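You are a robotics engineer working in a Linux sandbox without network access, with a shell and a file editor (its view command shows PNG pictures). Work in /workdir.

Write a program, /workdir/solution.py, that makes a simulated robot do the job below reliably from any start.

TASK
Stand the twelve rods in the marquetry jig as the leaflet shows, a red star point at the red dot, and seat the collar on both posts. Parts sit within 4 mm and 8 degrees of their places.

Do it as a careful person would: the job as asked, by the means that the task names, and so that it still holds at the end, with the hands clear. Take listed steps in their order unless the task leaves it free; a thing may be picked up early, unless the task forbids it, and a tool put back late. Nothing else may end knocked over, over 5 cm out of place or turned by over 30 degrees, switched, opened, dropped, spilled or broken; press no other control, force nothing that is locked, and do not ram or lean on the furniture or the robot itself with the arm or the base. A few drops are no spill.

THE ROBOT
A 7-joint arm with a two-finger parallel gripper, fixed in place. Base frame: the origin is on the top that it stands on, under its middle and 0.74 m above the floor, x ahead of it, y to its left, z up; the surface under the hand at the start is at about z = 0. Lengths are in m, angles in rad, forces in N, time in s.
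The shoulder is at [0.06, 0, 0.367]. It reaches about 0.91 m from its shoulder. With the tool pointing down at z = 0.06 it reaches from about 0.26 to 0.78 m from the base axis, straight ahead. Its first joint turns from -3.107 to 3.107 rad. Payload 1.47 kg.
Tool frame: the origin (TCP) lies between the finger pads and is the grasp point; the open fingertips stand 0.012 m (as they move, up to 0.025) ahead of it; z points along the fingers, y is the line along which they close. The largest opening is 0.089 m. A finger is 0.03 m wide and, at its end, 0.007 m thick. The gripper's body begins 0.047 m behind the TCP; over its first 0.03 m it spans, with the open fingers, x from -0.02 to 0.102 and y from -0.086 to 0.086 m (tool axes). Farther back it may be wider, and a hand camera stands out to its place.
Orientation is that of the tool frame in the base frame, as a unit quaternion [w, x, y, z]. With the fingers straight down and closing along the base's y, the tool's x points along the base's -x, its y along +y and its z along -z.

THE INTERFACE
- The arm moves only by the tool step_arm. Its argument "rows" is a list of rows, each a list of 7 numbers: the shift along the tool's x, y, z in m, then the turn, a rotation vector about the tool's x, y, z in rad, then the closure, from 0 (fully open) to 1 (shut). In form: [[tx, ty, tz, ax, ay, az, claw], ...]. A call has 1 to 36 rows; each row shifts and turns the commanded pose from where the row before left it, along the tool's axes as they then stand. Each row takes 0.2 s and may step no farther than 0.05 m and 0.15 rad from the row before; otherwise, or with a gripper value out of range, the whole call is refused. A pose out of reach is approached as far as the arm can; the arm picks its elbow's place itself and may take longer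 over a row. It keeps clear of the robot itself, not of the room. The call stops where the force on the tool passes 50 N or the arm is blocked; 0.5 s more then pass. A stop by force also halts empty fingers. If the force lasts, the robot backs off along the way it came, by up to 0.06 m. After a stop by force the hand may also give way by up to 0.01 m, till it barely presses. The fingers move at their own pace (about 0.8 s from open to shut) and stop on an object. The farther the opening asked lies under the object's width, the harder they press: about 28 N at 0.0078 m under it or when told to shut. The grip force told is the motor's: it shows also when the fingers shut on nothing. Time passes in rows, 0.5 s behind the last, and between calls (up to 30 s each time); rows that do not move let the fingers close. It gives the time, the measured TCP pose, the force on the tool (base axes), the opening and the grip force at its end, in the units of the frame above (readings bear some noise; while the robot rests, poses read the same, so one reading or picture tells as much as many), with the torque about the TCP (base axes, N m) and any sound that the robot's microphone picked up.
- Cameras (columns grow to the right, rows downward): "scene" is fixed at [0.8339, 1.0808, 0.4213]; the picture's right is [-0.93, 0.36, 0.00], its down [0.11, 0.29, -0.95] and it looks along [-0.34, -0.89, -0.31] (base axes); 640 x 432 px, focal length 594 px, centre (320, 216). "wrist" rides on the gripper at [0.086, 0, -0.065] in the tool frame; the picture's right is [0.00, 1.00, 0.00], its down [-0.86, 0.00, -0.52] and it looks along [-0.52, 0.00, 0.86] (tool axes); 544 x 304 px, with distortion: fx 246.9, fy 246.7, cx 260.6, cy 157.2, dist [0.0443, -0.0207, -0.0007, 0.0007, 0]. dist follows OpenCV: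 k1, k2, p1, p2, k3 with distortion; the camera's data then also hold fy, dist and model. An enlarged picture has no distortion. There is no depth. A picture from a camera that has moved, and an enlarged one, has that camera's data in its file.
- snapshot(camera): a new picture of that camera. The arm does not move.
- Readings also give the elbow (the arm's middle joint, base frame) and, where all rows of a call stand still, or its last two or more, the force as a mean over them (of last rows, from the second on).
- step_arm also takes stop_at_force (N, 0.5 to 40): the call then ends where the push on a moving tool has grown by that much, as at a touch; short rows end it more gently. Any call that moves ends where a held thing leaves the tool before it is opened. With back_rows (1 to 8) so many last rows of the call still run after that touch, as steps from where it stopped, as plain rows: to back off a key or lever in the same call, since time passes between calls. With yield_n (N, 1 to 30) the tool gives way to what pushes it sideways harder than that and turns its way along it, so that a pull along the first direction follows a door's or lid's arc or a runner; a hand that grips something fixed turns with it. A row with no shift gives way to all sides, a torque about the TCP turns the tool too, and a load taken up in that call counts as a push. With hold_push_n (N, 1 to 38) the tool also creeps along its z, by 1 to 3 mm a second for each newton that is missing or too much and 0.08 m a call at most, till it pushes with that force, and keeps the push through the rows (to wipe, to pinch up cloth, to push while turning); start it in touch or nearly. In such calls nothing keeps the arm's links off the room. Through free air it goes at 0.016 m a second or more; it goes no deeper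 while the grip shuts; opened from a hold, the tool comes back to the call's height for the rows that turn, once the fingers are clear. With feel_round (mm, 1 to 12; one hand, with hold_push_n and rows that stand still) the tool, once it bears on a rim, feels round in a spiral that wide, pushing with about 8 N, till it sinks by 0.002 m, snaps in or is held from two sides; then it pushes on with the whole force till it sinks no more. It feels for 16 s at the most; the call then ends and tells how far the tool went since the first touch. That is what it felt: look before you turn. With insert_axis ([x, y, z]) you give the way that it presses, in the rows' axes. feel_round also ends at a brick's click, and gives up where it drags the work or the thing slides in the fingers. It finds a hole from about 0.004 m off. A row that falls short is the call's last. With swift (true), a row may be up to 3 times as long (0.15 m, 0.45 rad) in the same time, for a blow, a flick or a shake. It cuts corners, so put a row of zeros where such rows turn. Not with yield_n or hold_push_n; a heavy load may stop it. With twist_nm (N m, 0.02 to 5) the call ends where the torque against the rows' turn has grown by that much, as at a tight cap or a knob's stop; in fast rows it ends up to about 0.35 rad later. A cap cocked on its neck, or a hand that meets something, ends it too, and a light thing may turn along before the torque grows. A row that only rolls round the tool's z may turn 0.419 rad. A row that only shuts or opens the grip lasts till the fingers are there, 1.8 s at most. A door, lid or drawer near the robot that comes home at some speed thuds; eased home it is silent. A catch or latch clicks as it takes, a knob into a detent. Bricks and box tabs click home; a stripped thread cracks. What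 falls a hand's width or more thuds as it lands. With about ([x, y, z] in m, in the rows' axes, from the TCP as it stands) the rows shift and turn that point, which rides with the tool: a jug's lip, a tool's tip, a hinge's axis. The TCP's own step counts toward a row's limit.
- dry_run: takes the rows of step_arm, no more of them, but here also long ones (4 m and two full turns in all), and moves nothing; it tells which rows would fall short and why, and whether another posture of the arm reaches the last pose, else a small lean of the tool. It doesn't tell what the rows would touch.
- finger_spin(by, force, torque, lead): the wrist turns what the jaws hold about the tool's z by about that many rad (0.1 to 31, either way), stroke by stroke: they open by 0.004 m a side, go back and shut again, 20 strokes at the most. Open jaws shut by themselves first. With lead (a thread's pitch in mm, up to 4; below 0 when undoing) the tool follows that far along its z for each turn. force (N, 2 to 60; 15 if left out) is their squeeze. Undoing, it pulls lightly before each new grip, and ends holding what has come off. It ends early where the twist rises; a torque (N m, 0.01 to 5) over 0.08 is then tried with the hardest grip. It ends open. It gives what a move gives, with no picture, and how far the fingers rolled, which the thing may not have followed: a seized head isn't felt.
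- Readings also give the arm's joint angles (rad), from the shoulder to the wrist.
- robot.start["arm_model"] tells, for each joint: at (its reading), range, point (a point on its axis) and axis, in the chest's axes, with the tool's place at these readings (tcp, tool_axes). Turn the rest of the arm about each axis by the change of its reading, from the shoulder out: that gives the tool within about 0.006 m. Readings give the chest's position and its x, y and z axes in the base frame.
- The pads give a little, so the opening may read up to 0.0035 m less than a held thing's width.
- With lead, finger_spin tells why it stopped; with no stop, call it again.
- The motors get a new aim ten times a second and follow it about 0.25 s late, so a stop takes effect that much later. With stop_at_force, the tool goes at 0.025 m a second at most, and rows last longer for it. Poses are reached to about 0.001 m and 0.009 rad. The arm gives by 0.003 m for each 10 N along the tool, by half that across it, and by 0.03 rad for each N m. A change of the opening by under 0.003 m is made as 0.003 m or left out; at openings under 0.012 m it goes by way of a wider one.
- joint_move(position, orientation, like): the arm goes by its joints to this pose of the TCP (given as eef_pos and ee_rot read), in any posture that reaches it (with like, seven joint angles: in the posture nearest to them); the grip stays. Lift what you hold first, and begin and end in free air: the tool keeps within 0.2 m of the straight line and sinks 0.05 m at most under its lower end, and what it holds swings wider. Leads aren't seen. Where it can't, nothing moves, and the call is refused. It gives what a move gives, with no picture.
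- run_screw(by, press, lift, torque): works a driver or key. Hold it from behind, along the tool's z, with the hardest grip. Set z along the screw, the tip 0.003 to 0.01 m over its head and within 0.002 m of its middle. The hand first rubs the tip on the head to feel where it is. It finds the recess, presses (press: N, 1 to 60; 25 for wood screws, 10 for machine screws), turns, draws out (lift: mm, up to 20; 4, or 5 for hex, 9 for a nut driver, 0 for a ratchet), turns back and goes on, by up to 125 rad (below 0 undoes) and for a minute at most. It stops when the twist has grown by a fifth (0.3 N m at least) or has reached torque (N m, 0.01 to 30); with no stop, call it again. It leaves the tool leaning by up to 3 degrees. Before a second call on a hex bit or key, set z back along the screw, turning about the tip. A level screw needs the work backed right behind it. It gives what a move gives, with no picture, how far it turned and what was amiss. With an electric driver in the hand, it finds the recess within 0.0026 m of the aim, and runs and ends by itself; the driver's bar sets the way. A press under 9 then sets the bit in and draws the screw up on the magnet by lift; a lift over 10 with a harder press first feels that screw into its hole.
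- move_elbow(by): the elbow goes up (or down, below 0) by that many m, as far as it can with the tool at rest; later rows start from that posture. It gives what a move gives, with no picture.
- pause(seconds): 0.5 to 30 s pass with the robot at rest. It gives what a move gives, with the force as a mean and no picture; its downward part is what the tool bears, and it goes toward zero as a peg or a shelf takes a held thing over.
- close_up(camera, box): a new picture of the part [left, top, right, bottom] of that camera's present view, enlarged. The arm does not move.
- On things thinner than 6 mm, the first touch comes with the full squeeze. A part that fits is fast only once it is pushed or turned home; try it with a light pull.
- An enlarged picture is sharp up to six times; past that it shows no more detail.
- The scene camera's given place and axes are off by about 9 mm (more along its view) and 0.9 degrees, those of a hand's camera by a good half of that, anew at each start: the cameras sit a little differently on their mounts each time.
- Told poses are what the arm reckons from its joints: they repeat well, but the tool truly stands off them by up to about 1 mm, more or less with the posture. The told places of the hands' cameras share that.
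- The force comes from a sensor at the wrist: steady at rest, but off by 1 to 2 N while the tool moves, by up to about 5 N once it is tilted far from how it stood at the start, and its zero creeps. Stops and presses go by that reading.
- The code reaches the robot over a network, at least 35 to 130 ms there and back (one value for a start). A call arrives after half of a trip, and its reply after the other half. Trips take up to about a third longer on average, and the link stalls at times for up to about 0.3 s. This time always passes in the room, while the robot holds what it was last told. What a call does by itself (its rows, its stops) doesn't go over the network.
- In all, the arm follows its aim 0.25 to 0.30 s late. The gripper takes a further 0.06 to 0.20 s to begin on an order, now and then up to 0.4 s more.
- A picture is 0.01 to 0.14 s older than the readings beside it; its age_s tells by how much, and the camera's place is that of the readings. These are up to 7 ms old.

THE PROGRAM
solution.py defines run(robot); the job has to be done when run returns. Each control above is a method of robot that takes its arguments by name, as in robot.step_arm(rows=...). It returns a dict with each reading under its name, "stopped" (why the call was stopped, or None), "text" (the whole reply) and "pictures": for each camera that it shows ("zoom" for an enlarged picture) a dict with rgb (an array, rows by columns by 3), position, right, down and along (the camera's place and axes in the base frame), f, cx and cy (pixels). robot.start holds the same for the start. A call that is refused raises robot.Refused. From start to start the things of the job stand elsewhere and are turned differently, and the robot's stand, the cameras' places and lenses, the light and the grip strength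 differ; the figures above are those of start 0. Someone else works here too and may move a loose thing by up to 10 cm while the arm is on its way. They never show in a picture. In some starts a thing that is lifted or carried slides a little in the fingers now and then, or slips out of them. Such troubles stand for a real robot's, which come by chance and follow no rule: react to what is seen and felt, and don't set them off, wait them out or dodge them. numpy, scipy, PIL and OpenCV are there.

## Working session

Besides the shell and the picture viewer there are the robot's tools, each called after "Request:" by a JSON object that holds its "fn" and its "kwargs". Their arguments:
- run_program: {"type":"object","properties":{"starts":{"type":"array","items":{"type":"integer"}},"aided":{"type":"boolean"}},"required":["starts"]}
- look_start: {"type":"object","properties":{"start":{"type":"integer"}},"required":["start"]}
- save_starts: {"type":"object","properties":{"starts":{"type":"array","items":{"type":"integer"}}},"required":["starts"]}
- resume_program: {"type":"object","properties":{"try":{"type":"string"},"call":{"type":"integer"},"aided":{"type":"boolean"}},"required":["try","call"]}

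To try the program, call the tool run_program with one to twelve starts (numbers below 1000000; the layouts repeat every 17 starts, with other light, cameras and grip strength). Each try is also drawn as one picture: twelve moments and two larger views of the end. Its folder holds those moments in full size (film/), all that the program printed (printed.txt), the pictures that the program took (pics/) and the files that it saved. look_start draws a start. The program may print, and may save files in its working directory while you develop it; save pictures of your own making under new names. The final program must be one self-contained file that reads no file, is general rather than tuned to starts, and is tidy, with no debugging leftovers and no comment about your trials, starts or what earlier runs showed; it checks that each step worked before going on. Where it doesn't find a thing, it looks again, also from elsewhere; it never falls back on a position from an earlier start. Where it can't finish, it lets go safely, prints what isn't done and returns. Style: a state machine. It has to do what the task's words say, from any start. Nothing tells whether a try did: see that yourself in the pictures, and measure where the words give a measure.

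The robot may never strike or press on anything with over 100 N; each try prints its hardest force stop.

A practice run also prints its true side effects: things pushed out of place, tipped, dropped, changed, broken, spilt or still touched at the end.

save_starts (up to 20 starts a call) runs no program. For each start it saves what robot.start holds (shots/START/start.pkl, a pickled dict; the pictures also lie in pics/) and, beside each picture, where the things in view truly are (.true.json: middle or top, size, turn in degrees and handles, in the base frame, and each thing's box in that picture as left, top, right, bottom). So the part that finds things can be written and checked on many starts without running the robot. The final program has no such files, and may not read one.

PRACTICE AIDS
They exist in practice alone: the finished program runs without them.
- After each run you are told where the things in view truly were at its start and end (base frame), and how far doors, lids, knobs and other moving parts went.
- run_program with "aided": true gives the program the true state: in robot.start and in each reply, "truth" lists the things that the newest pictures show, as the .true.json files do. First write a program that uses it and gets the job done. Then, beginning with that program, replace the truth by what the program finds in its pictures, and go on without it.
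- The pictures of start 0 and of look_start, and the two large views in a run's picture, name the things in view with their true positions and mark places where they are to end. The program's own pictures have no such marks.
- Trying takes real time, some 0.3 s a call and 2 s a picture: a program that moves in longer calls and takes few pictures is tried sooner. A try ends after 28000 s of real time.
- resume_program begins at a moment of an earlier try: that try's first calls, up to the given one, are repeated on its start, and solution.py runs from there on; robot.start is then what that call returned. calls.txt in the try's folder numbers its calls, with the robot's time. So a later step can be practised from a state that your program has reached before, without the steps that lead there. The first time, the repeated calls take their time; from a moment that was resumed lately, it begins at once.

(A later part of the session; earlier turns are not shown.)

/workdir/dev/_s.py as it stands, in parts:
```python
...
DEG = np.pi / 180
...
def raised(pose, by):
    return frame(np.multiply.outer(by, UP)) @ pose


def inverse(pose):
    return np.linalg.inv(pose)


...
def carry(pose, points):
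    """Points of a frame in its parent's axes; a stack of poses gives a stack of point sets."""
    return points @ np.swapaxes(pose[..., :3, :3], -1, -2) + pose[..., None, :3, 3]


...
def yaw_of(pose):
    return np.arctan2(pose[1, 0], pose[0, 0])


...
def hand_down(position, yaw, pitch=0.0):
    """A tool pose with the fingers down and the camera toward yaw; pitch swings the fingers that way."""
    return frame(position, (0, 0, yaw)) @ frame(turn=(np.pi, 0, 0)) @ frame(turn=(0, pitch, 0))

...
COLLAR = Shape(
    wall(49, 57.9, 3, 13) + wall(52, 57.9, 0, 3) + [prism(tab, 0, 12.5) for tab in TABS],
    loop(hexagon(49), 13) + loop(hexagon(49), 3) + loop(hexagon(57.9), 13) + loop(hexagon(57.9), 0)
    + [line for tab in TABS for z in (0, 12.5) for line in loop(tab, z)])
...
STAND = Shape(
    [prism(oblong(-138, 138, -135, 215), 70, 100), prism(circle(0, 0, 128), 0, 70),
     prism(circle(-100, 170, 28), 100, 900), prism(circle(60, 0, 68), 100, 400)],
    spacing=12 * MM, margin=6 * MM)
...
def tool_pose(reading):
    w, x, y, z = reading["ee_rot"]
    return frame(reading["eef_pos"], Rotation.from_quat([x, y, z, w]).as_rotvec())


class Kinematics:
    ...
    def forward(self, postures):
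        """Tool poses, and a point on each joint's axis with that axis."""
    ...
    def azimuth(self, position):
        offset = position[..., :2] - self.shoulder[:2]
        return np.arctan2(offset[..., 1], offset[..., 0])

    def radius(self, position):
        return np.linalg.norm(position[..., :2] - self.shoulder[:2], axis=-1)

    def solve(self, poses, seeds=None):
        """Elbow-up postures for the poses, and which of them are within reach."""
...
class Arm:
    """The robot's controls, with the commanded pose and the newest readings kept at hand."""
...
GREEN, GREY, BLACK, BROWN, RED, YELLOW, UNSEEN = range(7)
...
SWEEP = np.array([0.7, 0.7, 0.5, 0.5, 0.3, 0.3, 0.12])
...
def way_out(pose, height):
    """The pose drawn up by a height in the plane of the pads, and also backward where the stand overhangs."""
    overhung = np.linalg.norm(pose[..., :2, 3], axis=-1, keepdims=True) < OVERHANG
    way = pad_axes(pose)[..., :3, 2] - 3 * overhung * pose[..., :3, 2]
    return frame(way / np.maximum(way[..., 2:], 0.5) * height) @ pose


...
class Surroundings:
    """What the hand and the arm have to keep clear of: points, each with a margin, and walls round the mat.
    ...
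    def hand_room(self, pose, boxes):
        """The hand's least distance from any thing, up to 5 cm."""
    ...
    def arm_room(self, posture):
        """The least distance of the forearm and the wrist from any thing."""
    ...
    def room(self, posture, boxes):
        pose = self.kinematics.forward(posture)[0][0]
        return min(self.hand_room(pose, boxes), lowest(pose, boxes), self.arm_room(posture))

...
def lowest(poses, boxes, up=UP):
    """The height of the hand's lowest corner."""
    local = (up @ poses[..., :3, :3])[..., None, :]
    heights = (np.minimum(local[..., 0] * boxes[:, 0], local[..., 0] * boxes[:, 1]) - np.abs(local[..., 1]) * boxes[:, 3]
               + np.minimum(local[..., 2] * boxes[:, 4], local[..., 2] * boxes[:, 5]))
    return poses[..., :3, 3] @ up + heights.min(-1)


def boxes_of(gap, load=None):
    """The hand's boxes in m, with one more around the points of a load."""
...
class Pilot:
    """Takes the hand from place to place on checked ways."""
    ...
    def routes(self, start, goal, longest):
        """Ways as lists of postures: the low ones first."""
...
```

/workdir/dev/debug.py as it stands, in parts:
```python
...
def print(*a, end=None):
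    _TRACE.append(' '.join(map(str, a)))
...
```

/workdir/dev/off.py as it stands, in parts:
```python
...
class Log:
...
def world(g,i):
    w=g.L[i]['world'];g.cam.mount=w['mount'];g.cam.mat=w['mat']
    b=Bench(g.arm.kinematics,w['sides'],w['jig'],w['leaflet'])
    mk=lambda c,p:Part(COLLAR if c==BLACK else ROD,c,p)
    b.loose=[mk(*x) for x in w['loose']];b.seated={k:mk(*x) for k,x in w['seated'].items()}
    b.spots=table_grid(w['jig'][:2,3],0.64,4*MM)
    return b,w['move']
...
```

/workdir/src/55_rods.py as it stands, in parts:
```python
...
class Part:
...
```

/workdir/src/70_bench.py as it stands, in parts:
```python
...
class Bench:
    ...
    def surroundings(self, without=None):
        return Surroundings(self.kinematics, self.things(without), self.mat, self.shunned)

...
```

```bash
cd /workdir && cat src/40_views.py src/50_finders.py src/55_rods.py
```

```text
# ---------------------------------------------------------------- pictures

GREEN, GREY, BLACK, BROWN, RED, YELLOW, UNSEEN = range(7)
COLOUR_NAMES = {BROWN: "brown rod", RED: "red rod", YELLOW: "yellow rod", BLACK: "collar"}

# Log red/green, log blue/green and weighted log brightness, each less that of the mat.
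SWATCHES = [
    (GREEN, (0.00, 0.00, 0.00)), (GREEN, (-0.05, -0.02, -0.12)),
    (GREY, (0.18, 0.16, 0.05)), (GREY, (0.16, 0.16, -0.05)),
    (BLACK, (0.10, 0.21, -0.16)), (BLACK, (0.03, 0.12, -0.28)),
    (BROWN, (0.40, 0.04, -0.04)), (BROWN, (0.34, -0.08, -0.19)), (BROWN, (0.42, -0.18, -0.22)),
    (RED, (0.85, 0.00, -0.03)), (RED, (0.85, -0.17, -0.19)),
    (YELLOW, (0.30, -0.40, 0.08)), (YELLOW, (0.30, -0.68, -0.05))]
BRIGHTNESS_WEIGHT = 0.15


class Camera:
    """The hand camera, with what is known of its mount and of the light."""

    def __init__(self, arm):
        self.arm = arm
        self.mount = np.eye(4)
        self.mat = None

    def told_pose(self, picture):
        axes = np.array([picture["right"], picture["down"], picture["along"]]).T
        return frame(picture["position"], Rotation.from_matrix(axes).as_rotvec())

    @cached_property
    def on_tool(self):
        start = self.arm.robot.start
        return inverse(tool_pose(start)) @ self.told_pose(start["pictures"]["wrist"])

    def look(self, points=None):
        """A picture of the whole view, or enlarged to the part that holds the points."""
        lens = self.arm.robot.start["pictures"]["wrist"]
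        size = np.array(lens["rgb"].shape[1::-1])
        middle, share = size / 2, 1.0
        if points is not None:
            local = carry(inverse(self.arm.pose @ self.on_tool @ self.mount), points)
            pixels = lens["f"] * local[:, :2] / np.maximum(local[:, 2:], 0.02) + (lens["cx"], lens["cy"])
            low, high = np.clip([pixels.min(0) - 8, pixels.max(0) + 8], 0, size)
            share = np.clip(np.max((high - low) / size), 0.2, 1)
            middle = np.clip((low + high) / 2, share * size / 2, size - share * size / 2)
        box = np.r_[middle - share * size / 2, middle + share * size / 2].round().astype(int)
        picture = self.arm.robot.close_up(camera="wrist", box=box.tolist())["pictures"]["zoom"]
        return View(self, picture, self.arm.pose, self.arm.gap)

    def learn_light(self, views):
        """Take the colour of the mat from the table under the hand."""
        spots = np.c_[np.mgrid[-0.2:0.2:40j, -0.2:0.2:40j].reshape(2, -1).T + views[0].tool[:2, 3], np.zeros(1600)]
        tints = np.vstack([view.sample(view.tints, spots, np.nan) for view in views])
        self.mat = np.nanmedian(tints[tints[:, 0] < np.nanpercentile(tints[:, 0], 50)], axis=0)
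        self.mat = np.median(tints[np.linalg.norm(tints - self.mat, axis=1) < 0.15], axis=0)


class View:
    """One picture of the hand camera."""

    def __init__(self, camera, picture, tool, gap):
        self.camera, self.tool, self.fingers = camera, tool, fingers(gap)
        self.rgb = picture["rgb"].astype(np.float32)
        self.told = camera.told_pose(picture)
        self.focal = picture["f"]
        self.centre = np.array([picture["cx"], picture["cy"]]) - 0.5
        self.size = np.array(self.rgb.shape[1::-1])

    @property
    def pose(self):
        return self.told @ self.camera.mount

    def project(self, points, pose=None):
        local = carry(inverse(self.pose if pose is None else pose), points)
        return self.focal * local[..., :2] / np.maximum(local[..., 2:], 1 * MM) + self.centre

    def holds(self, pixels, border=0):
        return np.all((pixels >= border) & (pixels <= self.size - 1 - border), axis=-1)

    def sample(self, image, points, outside):
        pixels = self.project(points)
        seen = self.holds(pixels)
        values = np.full(points.shape[:-1] + image.shape[2:], outside, image.dtype)
        columns, rows = pixels[seen].round().astype(int).T
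        values[seen] = image[rows, columns]
        return values

    def cover(self, shape, pose, grow=0.0):
        """The pixels that a body covers, widened by a length at the body's distance."""
        mask = np.zeros(self.rgb.shape[:2], np.uint8)
        for block in shape.blocks:
            points = carry(pose, block)
            depth = carry(inverse(self.pose), points)[:, 2]
            if depth.max() > 0.02:
                outline = cv2.convexHull(np.clip(self.project(points), -2e4, 2e4).round().astype(np.int32))
                cv2.fillConvexPoly(mask, outline, 1)
                cv2.polylines(mask, [outline], True, 1, 1 + int(2 * grow * self.focal / np.abs(depth).mean()))
        return mask > 0

    @cached_property
    def tints(self):
        red, green, blue = cv2.GaussianBlur(np.log(self.rgb + 4), (0, 0), 0.8).transpose(2, 0, 1)
        return np.dstack([red - green, blue - green, BRIGHTNESS_WEIGHT * green])

    @cached_property
    def labels(self):
        distances = [np.square(self.tints - self.camera.mat - swatch).sum(2) for _, swatch in SWATCHES]
        labels = np.array([label for label, _ in SWATCHES], np.uint8)[np.argmin(distances, axis=0)]
        labels[self.cover(self.fingers, self.tool, 2 * MM)] = UNSEEN
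        return labels

    def rate(self, worths, rest=0.0):
        """A picture that gives each label its worth."""
        return np.array([worths.get(label, rest) for label in range(UNSEEN)] + [np.nan], np.float32)[self.labels]

    @cached_property
    def smooth(self):
        return cv2.GaussianBlur(np.sqrt(self.rgb), (0, 0), 0.7)


# ---------------------------------------------------------------- finding things

def table_grid(middle, reach, cell, z=0.0):
    steps = np.arange(-round(reach / cell), round(reach / cell) + 1) * cell
    x, y = np.meshgrid(middle[0] + steps, middle[1] + steps)
    return np.dstack([x, y, np.full(x.shape, z)])


def disc(radius):
    return cv2.getStructuringElement(cv2.MORPH_ELLIPSE, (2 * int(radius) + 1,) * 2)


def evidence(views, images, points):
    """The mean of what the pictures hold at the points; 0 where none of them sees a point."""
    values = np.array([view.sample(image, points, np.nan) for view, image in zip(views, images)])
    return (np.nansum(values, 0) / np.maximum(np.isfinite(values).sum(0), 1)).astype(np.float32)


def patch(outline, z, hole=None):
    """Points that fill a convex outline, less a hole in it (all given in mm)."""
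    spots = table_grid((0, 0), np.abs(outline).max(), 2.0)[..., :2].reshape(-1, 2)

    def within(polygon):
        sides = ConvexHull(polygon).equations
        return np.all(spots @ sides[:, :2].T + sides[:, 2] <= 0, axis=1)

    return level(spots[within(outline) & (True if hole is None else ~within(hole))], z)


def search_table(views, marks, middle, reach, cell, yaws):
    """The level pose at which the marks (points, cue, weight) best meet the pictures, and its score."""
    half = int(max(np.linalg.norm(points[:, :2], axis=1).max() for points, _, _ in marks) / cell) + 2
    grid = table_grid(middle, reach + half * cell, cell)
    plans = [evidence(views, [cue(view) for view in views], grid + (0, 0, points[0, 2])) for points, cue, _ in marks]
    best_pose, best_score = None, -np.inf
    for yaw in yaws:
        score = 0
        for plan, (points, _, weight) in zip(plans, marks):
            kernel = np.zeros((2 * half + 1, 2 * half + 1), np.float32)
            columns, rows = (carry(flat(0, 0, yaw), points)[:, :2] / cell).round().astype(int).T + half
            np.add.at(kernel, (rows, columns), weight / len(points))
            score = score + cv2.matchTemplate(plan, kernel, cv2.TM_CCORR)
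        row, column = np.unravel_index(score.argmax(), score.shape)
        if score[row, column] > best_score:
            best_pose, best_score = flat(*grid[row + half, column + half, :2], yaw), score[row, column]
    return best_pose, best_score


def is_mat(view):
    return view.rate({GREEN: 1}, rest=-1)


def is_grey(view):
    return view.rate({GREY: 1, GREEN: -1})


def is_dark(view):
    """How far each pixel is darker than what lies around it."""
    light = view.tints[..., 2] / BRIGHTNESS_WEIGHT
    width = 2 * int(0.02 * view.focal / view.pose[2, 3]) + 1
    around = cv2.morphologyEx(light, cv2.MORPH_CLOSE, np.ones((width, width), np.uint8))
    return np.minimum((around - light) / 0.7, 1) * view.rate({GREEN: 1, BLACK: 1, GREY: 1})


def leaflet_marks():
    marks = [(patch(oblong(-210, 210, -136, -99), 0), is_mat, 0.25)]
    for z in (15, 55, 95):
        y = -96 + z * 148 / 265
        marks.append((patch(oblong(-210, 210, y - 6, y + 6), z), is_grey, 0.2))
    beside = [patch(oblong(x, x + 50, -94, -62), 30) for x in (-262, 212)]
    return marks + [(np.vstack(beside), is_mat, 0.15)]


JIG_MARKS = [(patch(PLATE, 12), is_grey, 0.5), (patch(PLATE + 20 * np.sign(PLATE), 8, PLATE), is_mat, 0.5)]
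COLLAR_MARKS = [
    (np.vstack([patch(hexagon(57.9), 8, hexagon(49))] + [patch(tab, 8) for tab in TABS]), is_dark, 0.8),
    (patch(hexagon(75), 8, hexagon(65)), is_dark, -0.4),
    (patch(hexagon(42), 0), is_mat, 0.2)]
LEAFLET_MARKS = leaflet_marks()


def find_mat(views, jig):
    """The four sides of the mat, which lies square to the jig: each an outward normal and an offset."""
    grid = table_grid(jig[:2, 3], 0.9, 0.01)
    green = np.uint8(evidence(views, [is_mat(view) for view in views], grid) > 0)
    _, regions, sizes, _ = cv2.connectedComponentsWithStats(cv2.morphologyEx(green, cv2.MORPH_OPEN, np.ones((5, 5))))
    points = grid[regions == 1 + sizes[1:, cv2.CC_STAT_AREA].argmax()][:, :2]
    normals = np.array([heading(yaw_of(jig) + quarter * np.pi / 2)[:2] for quarter in range(4)])
    return np.c_[normals, -np.percentile(points @ normals.T, 99.7, axis=0)]


def inside(sides, points):
    """How far the points lie inside a convex outline."""
    return -np.max(points[..., :2] @ sides[:, :2].T + sides[:, 2], axis=-1)


# ---------------------------------------------------------------- measuring by edges

EDGE_CONTRAST = 0.12


def visible_edges(view, shape, pose, screens):
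    """Which of the shape's edge points the picture shows."""
    points = shape.edges[0]
    visible = view.holds(view.project(carry(pose, points)), 4)
    for screen, place, margin in ([(shape, pose, -0.3 * MM), (view.fingers, view.tool, 1.5 * MM)]
                                  + [(part.shape, part.pose, 0) for part in screens]):
        local = inverse(place)
        visible &= ~screen.hides(carry(local @ pose, points), (local @ view.pose)[:3, 3], margin)
    return np.flatnonzero(visible)


def edge_pixels(view, shape, pose, chosen):
    """Where the chosen edge points lie in the picture, and the directions of the edges there."""
    pixels, ahead = (view.project(carry(pose, points[chosen])) for points in shape.edges)
    return pixels, (ahead - pixels) / (np.linalg.norm(ahead - pixels, axis=-1, keepdims=True) + 1e-12)


def edge_scores(views, shape, poses, screens=()):
    """How sharp the pictures are, from 0 to 1, across the shape's edges at each of some poses that are much alike."""
    middle, total, count = poses[len(poses) // 2], np.zeros(len(poses)), 0
    for view in views:
        chosen = visible_edges(view, shape, middle, screens)
        if len(chosen):
            pixels, along = edge_pixels(view, shape, poses, chosen)
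            step = max(0.4 * MM * view.focal / np.linalg.norm(middle[:3, 3] - view.pose[:3, 3]), 1.0)
            image = cv2.GaussianBlur(view.smooth, (0, 0), 0.6 * step)
            left, right = (cv2.remap(image, np.float32(pixels + side * step * along[..., ::-1] * (1, -1)), None,
                                     cv2.INTER_LINEAR, borderMode=cv2.BORDER_REPLICATE) for side in (-1, 1))
            contrast = np.linalg.norm(left - right, axis=-1)
            total, count = total + np.sum(contrast / (contrast + 1), axis=1), count + len(chosen)
    return total / max(count, 20)


def match_edges(view, image, shape, seen_as, reach, screens):
    """For the shape's visible edge points: which they are, the nearest edges in the image, and their normals."""
    chosen = visible_edges(view, shape, view.pose @ seen_as, screens)
    pixels, along = edge_pixels(view, shape, view.pose @ seen_as, chosen)
    across = along[:, ::-1] * (1, -1)
    reach = max(reach * view.focal / seen_as[2, 3], 1.5)
    steps = np.arange(-np.ceil(reach) - 1, np.ceil(reach) + 1.1, 0.5)
    spots = (pixels[:, None, None] + steps[:, None, None] * across[:, None, None]
             + np.arange(-2, 3)[:, None] * along[:, None, None])
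    profile = np.stack([map_coordinates(layer, [spots[..., 1], spots[..., 0]], order=1, mode="nearest").mean(2)
                        for layer in np.atleast_3d(image).transpose(2, 0, 1)], -1)
    slope = np.linalg.norm(profile[:, 2:] - profile[:, :-2], axis=2)
    before, here, after, steps = slope[:, :-2], slope[:, 1:-1], slope[:, 2:], steps[2:-2]
    peaks = here * (here >= before) * (here >= after) * (here > EDGE_CONTRAST)
    best = np.arange(len(chosen)), np.argmax(np.sqrt(peaks) * np.exp(-0.5 * (steps / reach) ** 2), axis=1)
    offset = steps[best[1]] + 0.25 * (before - after)[best] / np.minimum((before - 2 * here + after)[best], -1e-6)
    return chosen, pixels + np.where(peaks[best] > 0, offset, np.nan)[:, None] * across, across


def fit_edges(views, images, shape, place, numbers, reaches, screens=()):
    """Fit numbers, each about normally distributed, so that the shape's edges meet those in the images.

    place(numbers) gives the shape's pose in each camera's frame. Returns the numbers and the
    share of the visible edge points that an edge in the image bears out.
    """
    def misses(values):
        parts = []
        for view, seen_as, (chosen, found, across) in zip(views, place(values), matches):
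            local = carry(seen_as, shape.edges[0][chosen])
            pixels = view.focal * local[:, :2] / local[:, 2:] + view.centre
            parts.append(((pixels - found) * across).sum(1) * seen_as[2, 3] / view.focal)
        return np.concatenate(parts)

    units = np.eye(len(numbers))
    for reach in np.array(reaches) * MM:
        matches = [match_edges(view, image, shape, seen_as, reach, screens)
                   for view, image, seen_as in zip(views, images, place(numbers))]
        for _ in range(5):
            miss = misses(numbers)
            found = np.isfinite(miss)
            slope = np.array([misses(numbers + 1e-3 * unit) - miss for unit in units]).T[found] / 1e-3
            weighted = slope.T * 0.25 / (max(reach / 4, 0.2 * MM) ** 2 + miss[found] ** 2)
            numbers = numbers - np.linalg.solve(weighted @ slope + units, weighted @ miss[found] + numbers)
    miss = np.nan_to_num(misses(numbers), nan=1)
    return numbers, np.sum(np.abs(miss) < 0.5 * MM) / max(len(miss), 20)


def measure(views, shape, pose, spread, reaches, screens=(), axes=np.eye(4)):
    """Refine a pose by its edges; spread tells how far it may shift and turn along the given axes."""
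    def moved(numbers):
        return axes @ nudged(inverse(axes) @ pose, numbers * spread)

    cameras = inverse(np.array([view.pose for view in views]))
    numbers, support = fit_edges(views, [view.smooth for view in views], shape,
                                 lambda values: cameras @ moved(values), np.zeros(6), reaches, screens)
    return moved(numbers), support


def calibrate(views, jig):
    """Find the jig's pose and the camera's mount from pictures taken all round; tell the support too."""
    def unpack(numbers):
        wobble = numbers[9:].reshape(-1, 6) * np.repeat([0.3 * MM, 0.7e-3], 3)
        return (jig @ flat(*numbers[:3] * (0.02, 0.02, 0.1)), frame(0.01 * numbers[3:6], 0.015 * numbers[6:9]),
                frame(wobble[:, :3], wobble[:, 3:]))

    def place(numbers):
        pose, mount, wobble = unpack(numbers)
        return inverse(cameras @ mount @ wobble) @ pose

    def plate(view):
        grey = cv2.morphologyEx(np.float32(view.labels == GREY), cv2.MORPH_CLOSE, disc(15))
        return cv2.GaussianBlur(grey, (0, 0), 1.0)

    cameras = np.array([view.told for view in views])
    numbers, _ = fit_edges(views, [plate(view) for view in views], Shape(JIG.blocks, loop(PLATE, 11)), place,
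                           np.zeros(9 + 6 * len(views)), (35, 20, 10, 5))
    numbers, support = fit_edges(views, [view.smooth for view in views], JIG, place, numbers, (3, 2, 1.2, 0.8))
    return *unpack(numbers)[:2], support


def face_the_dot(views, jig):
    """The jig's pose, turned so that its y axis points at the red dots."""
    poses = jig @ COLLAR_TURNS
    redness = [evidence(views, [view.tints[..., 0] for view in views], carry(pose, DOTS * MM)).mean() for pose in poses]
    if np.ptp(redness) < 0.2:
        raise Trouble("the red dot is not to be seen")
    return poses[np.argmax(redness)]


# ---------------------------------------------------------------- finding the parts

@dataclass(eq=False)
class Part:
    shape: Shape
    colour: int
    pose: np.ndarray


ROD_CORNERS = prism(np.array([[23.3, 0], [0, 13.6], [-23.3, 0], [0, -13.6]]), -24.4, 24.4)
ROD_RIBS = np.array([(a, b) for k in range(4) for a, b in ((k, (k + 1) % 4), (4 + k, 4 + (k + 1) % 4), (k, 4 + k))])
ROD_TOP, ROD_RIM = patch(RHOMBUS, 23.8), patch(1.35 * RHOMBUS, 23.8, RHOMBUS)
UPRIGHT = frame((0, 0, ROD_LENGTH / 2))
LYING = frame((0, 0, ROD_WIDTH / 2), (0, np.pi / 2, 0)) @ flat(0, 0, 120 * DEG)
STANDING, RECLINING, LEVEL_WAY = UPRIGHT @ ROD_TURNS[::2], LYING @ ROD_TURNS, [np.eye(4)]
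LEVEL = np.array([1, 1, 0, 0, 0, 1])
FAIR_MERIT = 0.35


def upright(part):
    return tilt_of(part.pose) < 5 * DEG


def on_mat(part):
    """Whether a part stands or lies flat on the mat."""
    return np.sort(carry(part.pose, part.shape.corners)[:, 2])[3] < 2 * MM


class Outline:
    """Sums of a picture's values over a rod's outline, as areas at the rod's distance."""

    def __init__(self, view, values):
        self.view = view
        self.running = np.pad(np.cumsum(np.nan_to_num(values), axis=1), ((0, 0), (1, 0)))

    def sums(self, poses, size=1.0, bands=14):
        pixels = self.view.project(carry(poses, ROD_CORNERS * size))
        start, end = pixels[:, None, ROD_RIBS[:, 0]], pixels[:, None, ROD_RIBS[:, 1]]
        top, height = pixels[..., 1].min(1), np.ptp(pixels[..., 1], axis=1)
        rows = top[:, None] + height[:, None] * (np.arange(bands) + 0.5) / bands
        share = (rows[..., None] - start[..., 1]) / (end[..., 1] - start[..., 1] + 1e-9)
        columns, crossed = start[..., 0] + share * (end[..., 0] - start[..., 0]), np.abs(share - 0.5) <= 0.5
        ends = [np.where(crossed, columns, 1e6).min(2), np.where(crossed, columns, -1e6).max(2)]
        left, right = (map_coordinates(self.running, [rows, np.clip(edge + 0.5, 0, self.view.size[0])], order=1)
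                       for edge in ends)
        depth = carry(inverse(self.view.pose), poses[:, :3, 3])[:, 2]
        return (right - left).mean(1) * height * (depth / self.view.focal) ** 2


def climb(score, poses, spread, rounds=14):
    """Improve each of the poses by random steps that get ever smaller; give the best one and its score."""
    random = np.random.default_rng(0)
    for done in np.linspace(0, 1, rounds):
        steps = random.standard_normal((len(poses), max(20, 120 // len(poses)), 6)) * spread * 0.04 ** done
        steps[:, 0] = 0
        trials = nudged(poses[:, None], steps)
        scores = score(trials.reshape(-1, 4, 4)).reshape(len(poses), -1)
        order = np.argsort(-scores.max(1))[:len(poses) if done < 0.25 else max(1, int(0.75 * len(poses)))]
        poses = trials[order, scores.argmax(1)[order]]
    return poses[0], scores.max()


def rod_values(view, colour, others):
    """What each pixel says for a rod of that colour being there, the other things being accounted for."""
    values = view.rate({colour: 1, GREEN: -1}, rest=-0.25)
    for part in others:
        values[view.cover(part.shape, part.pose, 1 * MM + part.shape.margin / 2) & (view.labels != GREEN)] = np.nan
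    return values


def outline_score(views, values):
    outlines = [Outline(view, image) for view, image in zip(views, values)]
    return lambda poses: sum(outline.sums(poses) for outline in outlines)


def rod_merit(views, values, pose):
    """About 1 where a rod stands out in the pictures at that pose, and 0 or less where it does not."""
    merits, green, area = [], 0, 1e-9
    for view, image in zip(views, values):
        own, whole = Outline(view, image > 0), Outline(view, np.isfinite(image))
        (filled,), (seen,) = own.sums(pose[None]), whole.sums(pose[None])
        around = (own.sums(pose[None], 1.5)[0] - filled) / max(whole.sums(pose[None], 1.5)[0] - seen, 1e-9)
        merits.append(filled / max(seen, 8e-4) - around)
        green, area = green + Outline(view, image == -1).sums(pose[None])[0], area + seen
    return max(merits) - 2 * green / area


def share_seen(views, values, pose):
    """The largest share of a rod's outline that any of the pictures shows."""
    shares = [0]
    for view, image in zip(views, values):
        if view.holds(view.project(carry(pose, ROD_CORNERS))).all():
            seen, whole = (Outline(view, mask).sums(pose[None])[0] for mask in (np.isfinite(image), np.ones_like(image)))
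            shares.append(seen / whole)
    return max(shares)


def find_rods(views, colour, spots, others):
    """The rods of one colour that stand or lie at the spots (a grid, NaN where ruled out), the best seen first."""
    found, open_spots = [], np.isfinite(spots[..., 2])
    spots = np.nan_to_num(spots)
    values = [rod_values(view, colour, others) for view in views]
    for _ in range(24):
        plan = sum(evidence(views, values, spots + (0, 0, z)) for z in (6 * MM, 18 * MM)) / 2
        plan = cv2.blur(plan, (3, 3)) * open_spots
        if plan.max() < 0.35:
            break
        seed = spots.reshape(-1, 3)[plan.argmax()]
        open_spots = open_spots & (np.linalg.norm(spots - seed, axis=-1) > 15 * MM)
        near = [k for k, view in enumerate(views) if view.holds(view.project(seed[None]), -40)[0]] or [0]
        near_views, near_values = [views[k] for k in near], [values[k] for k in near]
        score = outline_score(near_views, near_values)
        fits = [climb(score, np.array([flat(*seed[:2], yaw * DEG) @ stance for yaw in range(0, turn, 30)]),
                      LEVEL * (12 * MM, 12 * MM, 0, 0, 0, 20 * DEG)) for stance, turn in ((UPRIGHT, 180), (LYING, 360))]
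        pose = fits[int(fits[1][1] > 1.04 * fits[0][1])][0]
        merit = rod_merit(near_views, near_values, pose)
        if merit > FAIR_MERIT and share_seen(near_views, near_values, pose) > 0.6:
            found.append((merit, Part(ROD, colour, pose)))
            values = [rod_values(view, colour, others + [rod for _, rod in found]) for view in views]
    return [rod for _, rod in sorted(found, key=lambda entry: -entry[0])]


def find_stray(views, colour, middle, others):
    """A rod that leans or lies on something near a place, or None; the pictures have to be from several sides."""
    values = [rod_values(view, colour, others) for view in views]
    for view, image in zip(views, values):
        alike = [view.cover(part.shape, part.pose, 2 * MM) for part in others if part.colour in (colour, GREY)]
        image[(view.labels == colour) & ~np.any(alike, axis=0)] = 1
    spots = np.array([table_grid(middle, 0.16, 5 * MM, z) for z in np.arange(10, 90, 5) * MM])
    plan = uniform_filter(evidence(views, values, spots), 3)
    if plan.max() < 0.3:
        return None
    score, fits = outline_score(views, values), []
    starts = frame(spots.reshape(-1, 3)[plan.argmax()], Rotation.random(96, random_state=0).as_rotvec())
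    for group in starts.reshape(12, -1, 4, 4):
        pose, _ = climb(score, group, np.repeat([8 * MM, 25 * DEG], 3), rounds=20)
        fits.append(measure(views, ROD, pose, np.repeat([1.5 * MM, 4 * DEG], 3), (2.5, 1.5, 1, 0.7), others))
    pose, support = max(fits, key=lambda fit: fit[1] * score(fit[0][None])[0])
    return Part(ROD, colour, pose) if support > 0.45 and rod_merit(views, values, pose) > FAIR_MERIT else None


def top_share(view, pose, colour):
    """The share of an upright rod's top that has the colour, of what the picture shows of it."""
    labels = view.sample(view.labels, carry(pose, ROD_TOP * (0.7, 0.7, 1)), UNSEEN)
    return (np.sum(labels == colour) + 1) / (np.sum(labels != UNSEEN) + 1)


def find_red_top(view, rod, others):
    """The pose of a red rod that stands among others, from its top face."""
    excess = cv2.GaussianBlur(view.rgb[..., 0] - 1.3 * view.rgb[..., 1], (0, 0), 0.8)
    full = np.median(view.sample(excess, carry(rod.pose, ROD_TOP), 0))
    red = np.clip(3 * excess / max(full, 1) - 1, 0, 1)
    sides = np.any([view.cover(ROD, part.pose) for part in [rod, *others] if part.colour == RED], axis=0)
    rim = ROD_RIM[~view.sample(sides, carry(rod.pose, ROD_RIM), True)]
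    return climb(lambda poses: view.sample(red, carry(poses, ROD_TOP), 0).sum(1) - view.sample(red, carry(poses, rim), 0).sum(1),
                 rod.pose[None], LEVEL * (3 * MM, 3 * MM, 0, 0, 0, 3 * DEG))[0]


def find_collar(views, middle):
    """The collar in a list, if it lies on the mat in view."""
    pose, score = search_table(views, COLLAR_MARKS, middle, 0.65, 4 * MM, np.arange(0, 180, 5) * DEG)
    if score < 0.5:
        return []
    pose, _ = search_table(views, COLLAR_MARKS, pose[:2, 3], 0.008, 1 * MM, yaw_of(pose) + np.arange(-5, 6) * DEG)
    return [Part(COLLAR, BLACK, pose)]
```

```bash
cd /workdir/dev && cat > t1.py <<'E'
from off import *
g=Log('030_start9')
b,m=world(g,128)
l=g.L[128]['last']
print(l['eef_pos'],l['ee_rot'],l['joint angles'],l['finger_gap'])
print('leaflet',b.leaflet.pose[:3,3],yaw_of(b.leaflet.pose)/DEG,'mat',b.mat)
K=g.arm.kinematics
pose=way_out(tool_pose(l),0.11)
q,ok=K.solve(pose,np.array(l['joint angles']));print(q,ok)
g.arm.reading=dict(l);g.arm.reading['joint angles']=q[0]
b.loose=[]
S=b.surroundings()
P=Pilot(g.arm)
load=carry(inverse(m['grasp']),COLLAR.corners)
boxes=boxes_of(g.arm.gap,load);print(boxes[-1])
goalpose=raised(m['goal']@m['grasp'],0.11-0.038)
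(goal,),(r,)=K.solve(goalpose);print(goal,r)
def parts(q):
    p=K.forward(q)[0][0]
    return np.array([S.hand_room(p,boxes),lowest(p,boxes),S.arm_room(q)])
print(parts(q[0]),parts(goal))
for route in P.routes(q[0],goal,0.16):
    way=np.vstack([np.linspace(a,c,2+int(np.max(np.abs(c-a)*SWEEP)/0.02))[1:] for a,c in zip(route,route[1:])])
    R=np.array([parts(x) for x in way]);print(len(route),R.min(0),R.argmin(0),len(way))
E
python3 t1.py
```

```text
[0.3355, -0.1606, 0.0268] [0.001, 0.914, -0.406, 0.0] [-0.511, 0.405, -0.007, 2.731, 0.026, 0.005, 0.291] 0.0239
leaflet [ 0.67 -0.03  0.  ] -135.0 mat [[ 0.71   0.704 -1.08 ]
 [-0.704  0.71  -0.233]
 [-0.71  -0.704 -0.17 ]
 [ 0.704 -0.71  -0.608]]
[[-0.526 -0.075  0.     2.789 -0.005  0.427  0.314]] [ True]
[-0.015  0.185  0.     0.058  0.014  0.027]
[0.54  0.417 0.    2.09  0.    0.635 2.901] True
[0.05  0.109 0.05 ] [0.049 0.11  0.135]
5 [-0.01   0.11   0.053] [9 9 0] 40
7 [-0.01   0.11   0.051] [17 48  0] 49
7 [-0.007  0.11   0.052] [27 57 10] 58
5 [-0.01   0.11   0.054] [10 39  0] 40
6 [-0.028  0.11   0.058] [12 50  0] 51
5 [0.002 0.11  0.052] [13 53  0] 54
6 [-0.027  0.11   0.058] [10 64  0] 65
5 [-0.01   0.11   0.056] [12 39  0] 40
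7 [-0.03   0.11   0.058] [16 53  0] 54
6 [0.002 0.11  0.053] [12 58  0] 59
8 [-0.027  0.11   0.058] [13 72  0] 73
7 [-0.01   0.11   0.058] [10 44  0] 45
7 [-0.035  0.11   0.058] [26 61  0] 62
7 [-0.004  0.11   0.054] [13 61  0] 62
8 [-0.029  0.11   0.058] [18 82  0] 83
```

View /workdir/runs/030_start9/film.png

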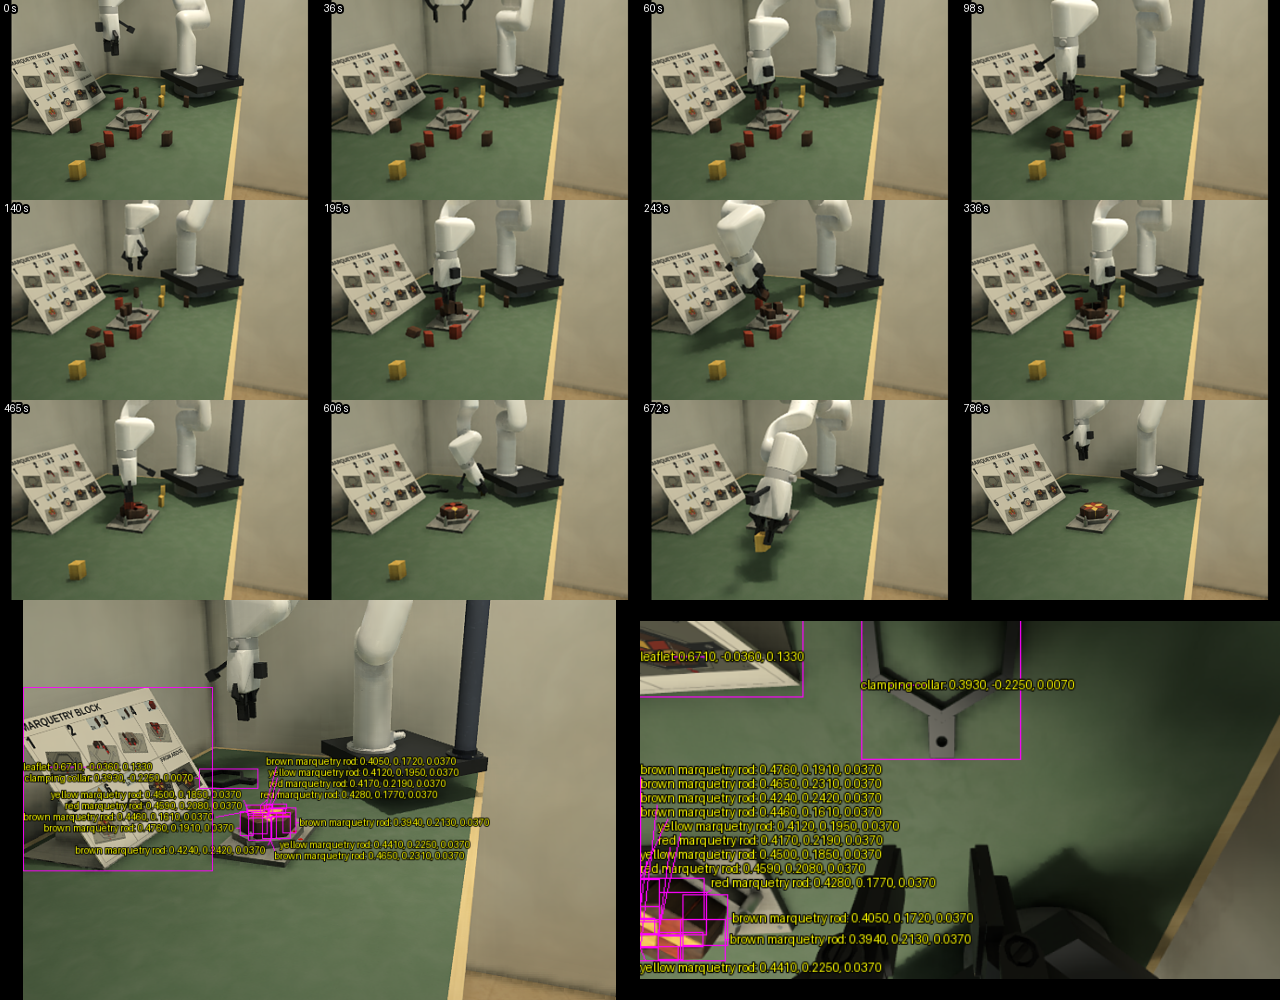

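```bash
cd /workdir/dev && cat > t2.py <<'E'
from off import *
for s in range(17):
    st=pickle.load(open(f'/workdir/shots/{s}/start.pkl','rb'))
    arm=Arm(types.SimpleNamespace(start=st));K=arm.kinematics;P=Pilot(arm)
    S=Surroundings(K,[Part(STAND,BLACK,np.eye(4))])
    pos=np.r_[st['eef_pos'][:2],0.52]
    out=[]
    for roll in (2.4,0.8,-0.8,-2.4):
        pose=hand_down(pos,K.azimuth(pos)-roll)
        (q,),(ok,)=K.solve(pose)
        out.append((bool(ok),round(S.room(q,boxes_of(arm.gap)),3)))
    print(s,st['eef_pos'],round(float(K.radius(pos)),3),round(float(K.azimuth(pos)/DEG)),out,q)
E
python3 t2.py; head -8 ../runs/030_start5/trace.txt
```

```text
0 [0.4303, -0.1703, 0.3626] 0.408 -25 [(True, np.float64(0.05)), (True, np.float64(0.05)), (True, np.float64(0.05)), (True, np.float64(0.05))] [-0.431 -0.192 -0.     1.691  0.     1.643 -2.4  ]
1 [0.4349, -0.1573, 0.3227] 0.407 -23 [(True, np.float64(0.05)), (True, np.float64(0.05)), (True, np.float64(0.05)), (True, np.float64(0.05))] [-0.397 -0.195 -0.     1.693  0.     1.643 -2.4  ]
2 [0.2536, -0.3119, 0.3436] 0.367 -58 [(True, np.float64(0.05)), (True, np.float64(0.05)), (True, np.float64(0.05)), (True, np.float64(0.05))] [-1.015 -0.325 -0.     1.813  0.     1.653 -2.4  ]
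3 [0.3021, 0.2363, 0.26] 0.338 44 [(True, np.float64(0.05)), (True, np.float64(0.05)), (True, np.float64(0.05)), (True, np.float64(0.05))] [ 0.773 -0.418 -0.     1.891  0.     1.669 -2.4  ]
4 [0.4615, -0.0431, 0.288] 0.404 -6 [(True, np.float64(0.05)), (True, np.float64(0.05)), (True, np.float64(0.05)), (True, np.float64(0.05))] [-0.107 -0.205 -0.     1.703  0.     1.643 -2.4  ]
5 [-0.0628, 0.4537, 0.2758] 0.47 105 [(True, np.float64(-0.001)), (True, np.float64(-0.001)), (True, np.float64(-0.001)), (True, np.float64(-0.001))] [ 1.836  0.026  0.     1.454  0.     1.662 -2.4  ]
6 [0.2288, -0.3763, 0.3526] 0.412 -66 [(True, np.float64(0.05)), (True, np.float64(0.05)), (True, np.float64(0.05)), (True, np.float64(0.05))] [-1.149 -0.176  0.     1.674 -0.     1.643 -2.4  ]
7 [0.4653, 0.1479, 0.3503] 0.431 20 [(True, np.float64(0.05)), (True, np.float64(0.05)), (True, np.float64(0.05)), (True, np.float64(0.05))] [ 0.35  -0.112 -0.     1.608  0.     1.645 -2.4  ]
8 [0.3933, 0.1374, 0.2765] 0.36 22 [(True, np.float64(0.05)), (True, np.float64(0.05)), (True, np.float64(0.05)), (True, np.float64(0.05))] [ 0.39  -0.346  0.     1.832 -0.     1.656 -2.4  ]
9 [0.4612, 0.038, 0.2624] 0.403 5 [(True, np.float64(0.05)), (True, np.float64(0.05)), (True, np.float64(0.05)), (True, np.float64(0.05))] [ 0.094 -0.207 -0.     1.705  0.     1.644 -2.4  ]
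10 [0.4628, -0.0077, 0.2675] 0.403 -1 [(True, np.float64(0.05)), (True, np.float64(0.05)), (True, np.float64(0.05)), (True, np.float64(0.05))] [-0.019 -0.207  0.     1.705 -0.     1.644 -2.4  ]
11 [0.3112, 0.4016, 0.3472] 0.474 58 [(True, np.float64(0.05)), (True, np.float64(0.05)), (True, np.float64(0.05)), (True, np.float64(0.05))] [ 1.011  0.039  0.     1.438  0.     1.665 -2.4  ]
12 [0.0269, 0.3898, 0.3238] 0.391 95 [(True, np.float64(0.039)), (True, np.float64(0.039)), (True, np.float64(0.039)), (True, np.float64(0.039))] [ 1.656 -0.246  0.     1.743 -0.     1.645 -2.4  ]
13 [0.4146, -0.1941, 0.3511] 0.404 -29 [(True, np.float64(0.05)), (True, np.float64(0.05)), (True, np.float64(0.05)), (True, np.float64(0.05))] [-0.5   -0.203 -0.     1.701  0.     1.644 -2.4  ]
14 [0.425, -0.1841, 0.3374] 0.409 -27 [(True, np.float64(0.05)), (True, np.float64(0.05)), (True, np.float64(0.05)), (True, np.float64(0.05))] [-0.468 -0.188  0.     1.687 -0.     1.643 -2.4  ]
15 [0.169, -0.3653, 0.2644] 0.381 -73 [(True, np.float64(0.05)), (True, np.float64(0.05)), (True, np.float64(0.05)), (True, np.float64(0.05))] [-1.281 -0.28  -0.     1.774  0.     1.648 -2.4  ]
16 [0.3512, -0.3509, 0.2764] 0.456 -50 [(True, np.float64(0.05)), (True, np.float64(0.05)), (True, np.float64(0.05)), (True, np.float64(0.05))] [-0.878 -0.025 -0.     1.513  0.     1.654 -2.4  ]
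Setback: there is no room to look round.
Setback: there is no room to look round.
Setback: there is no room to look round.
Setback: there is no room to look round.
Setback: there is no room to look round.
Setback: there is no room to look round.
Setback: there is no room to look round.
Setback: there is no room to look round.
```

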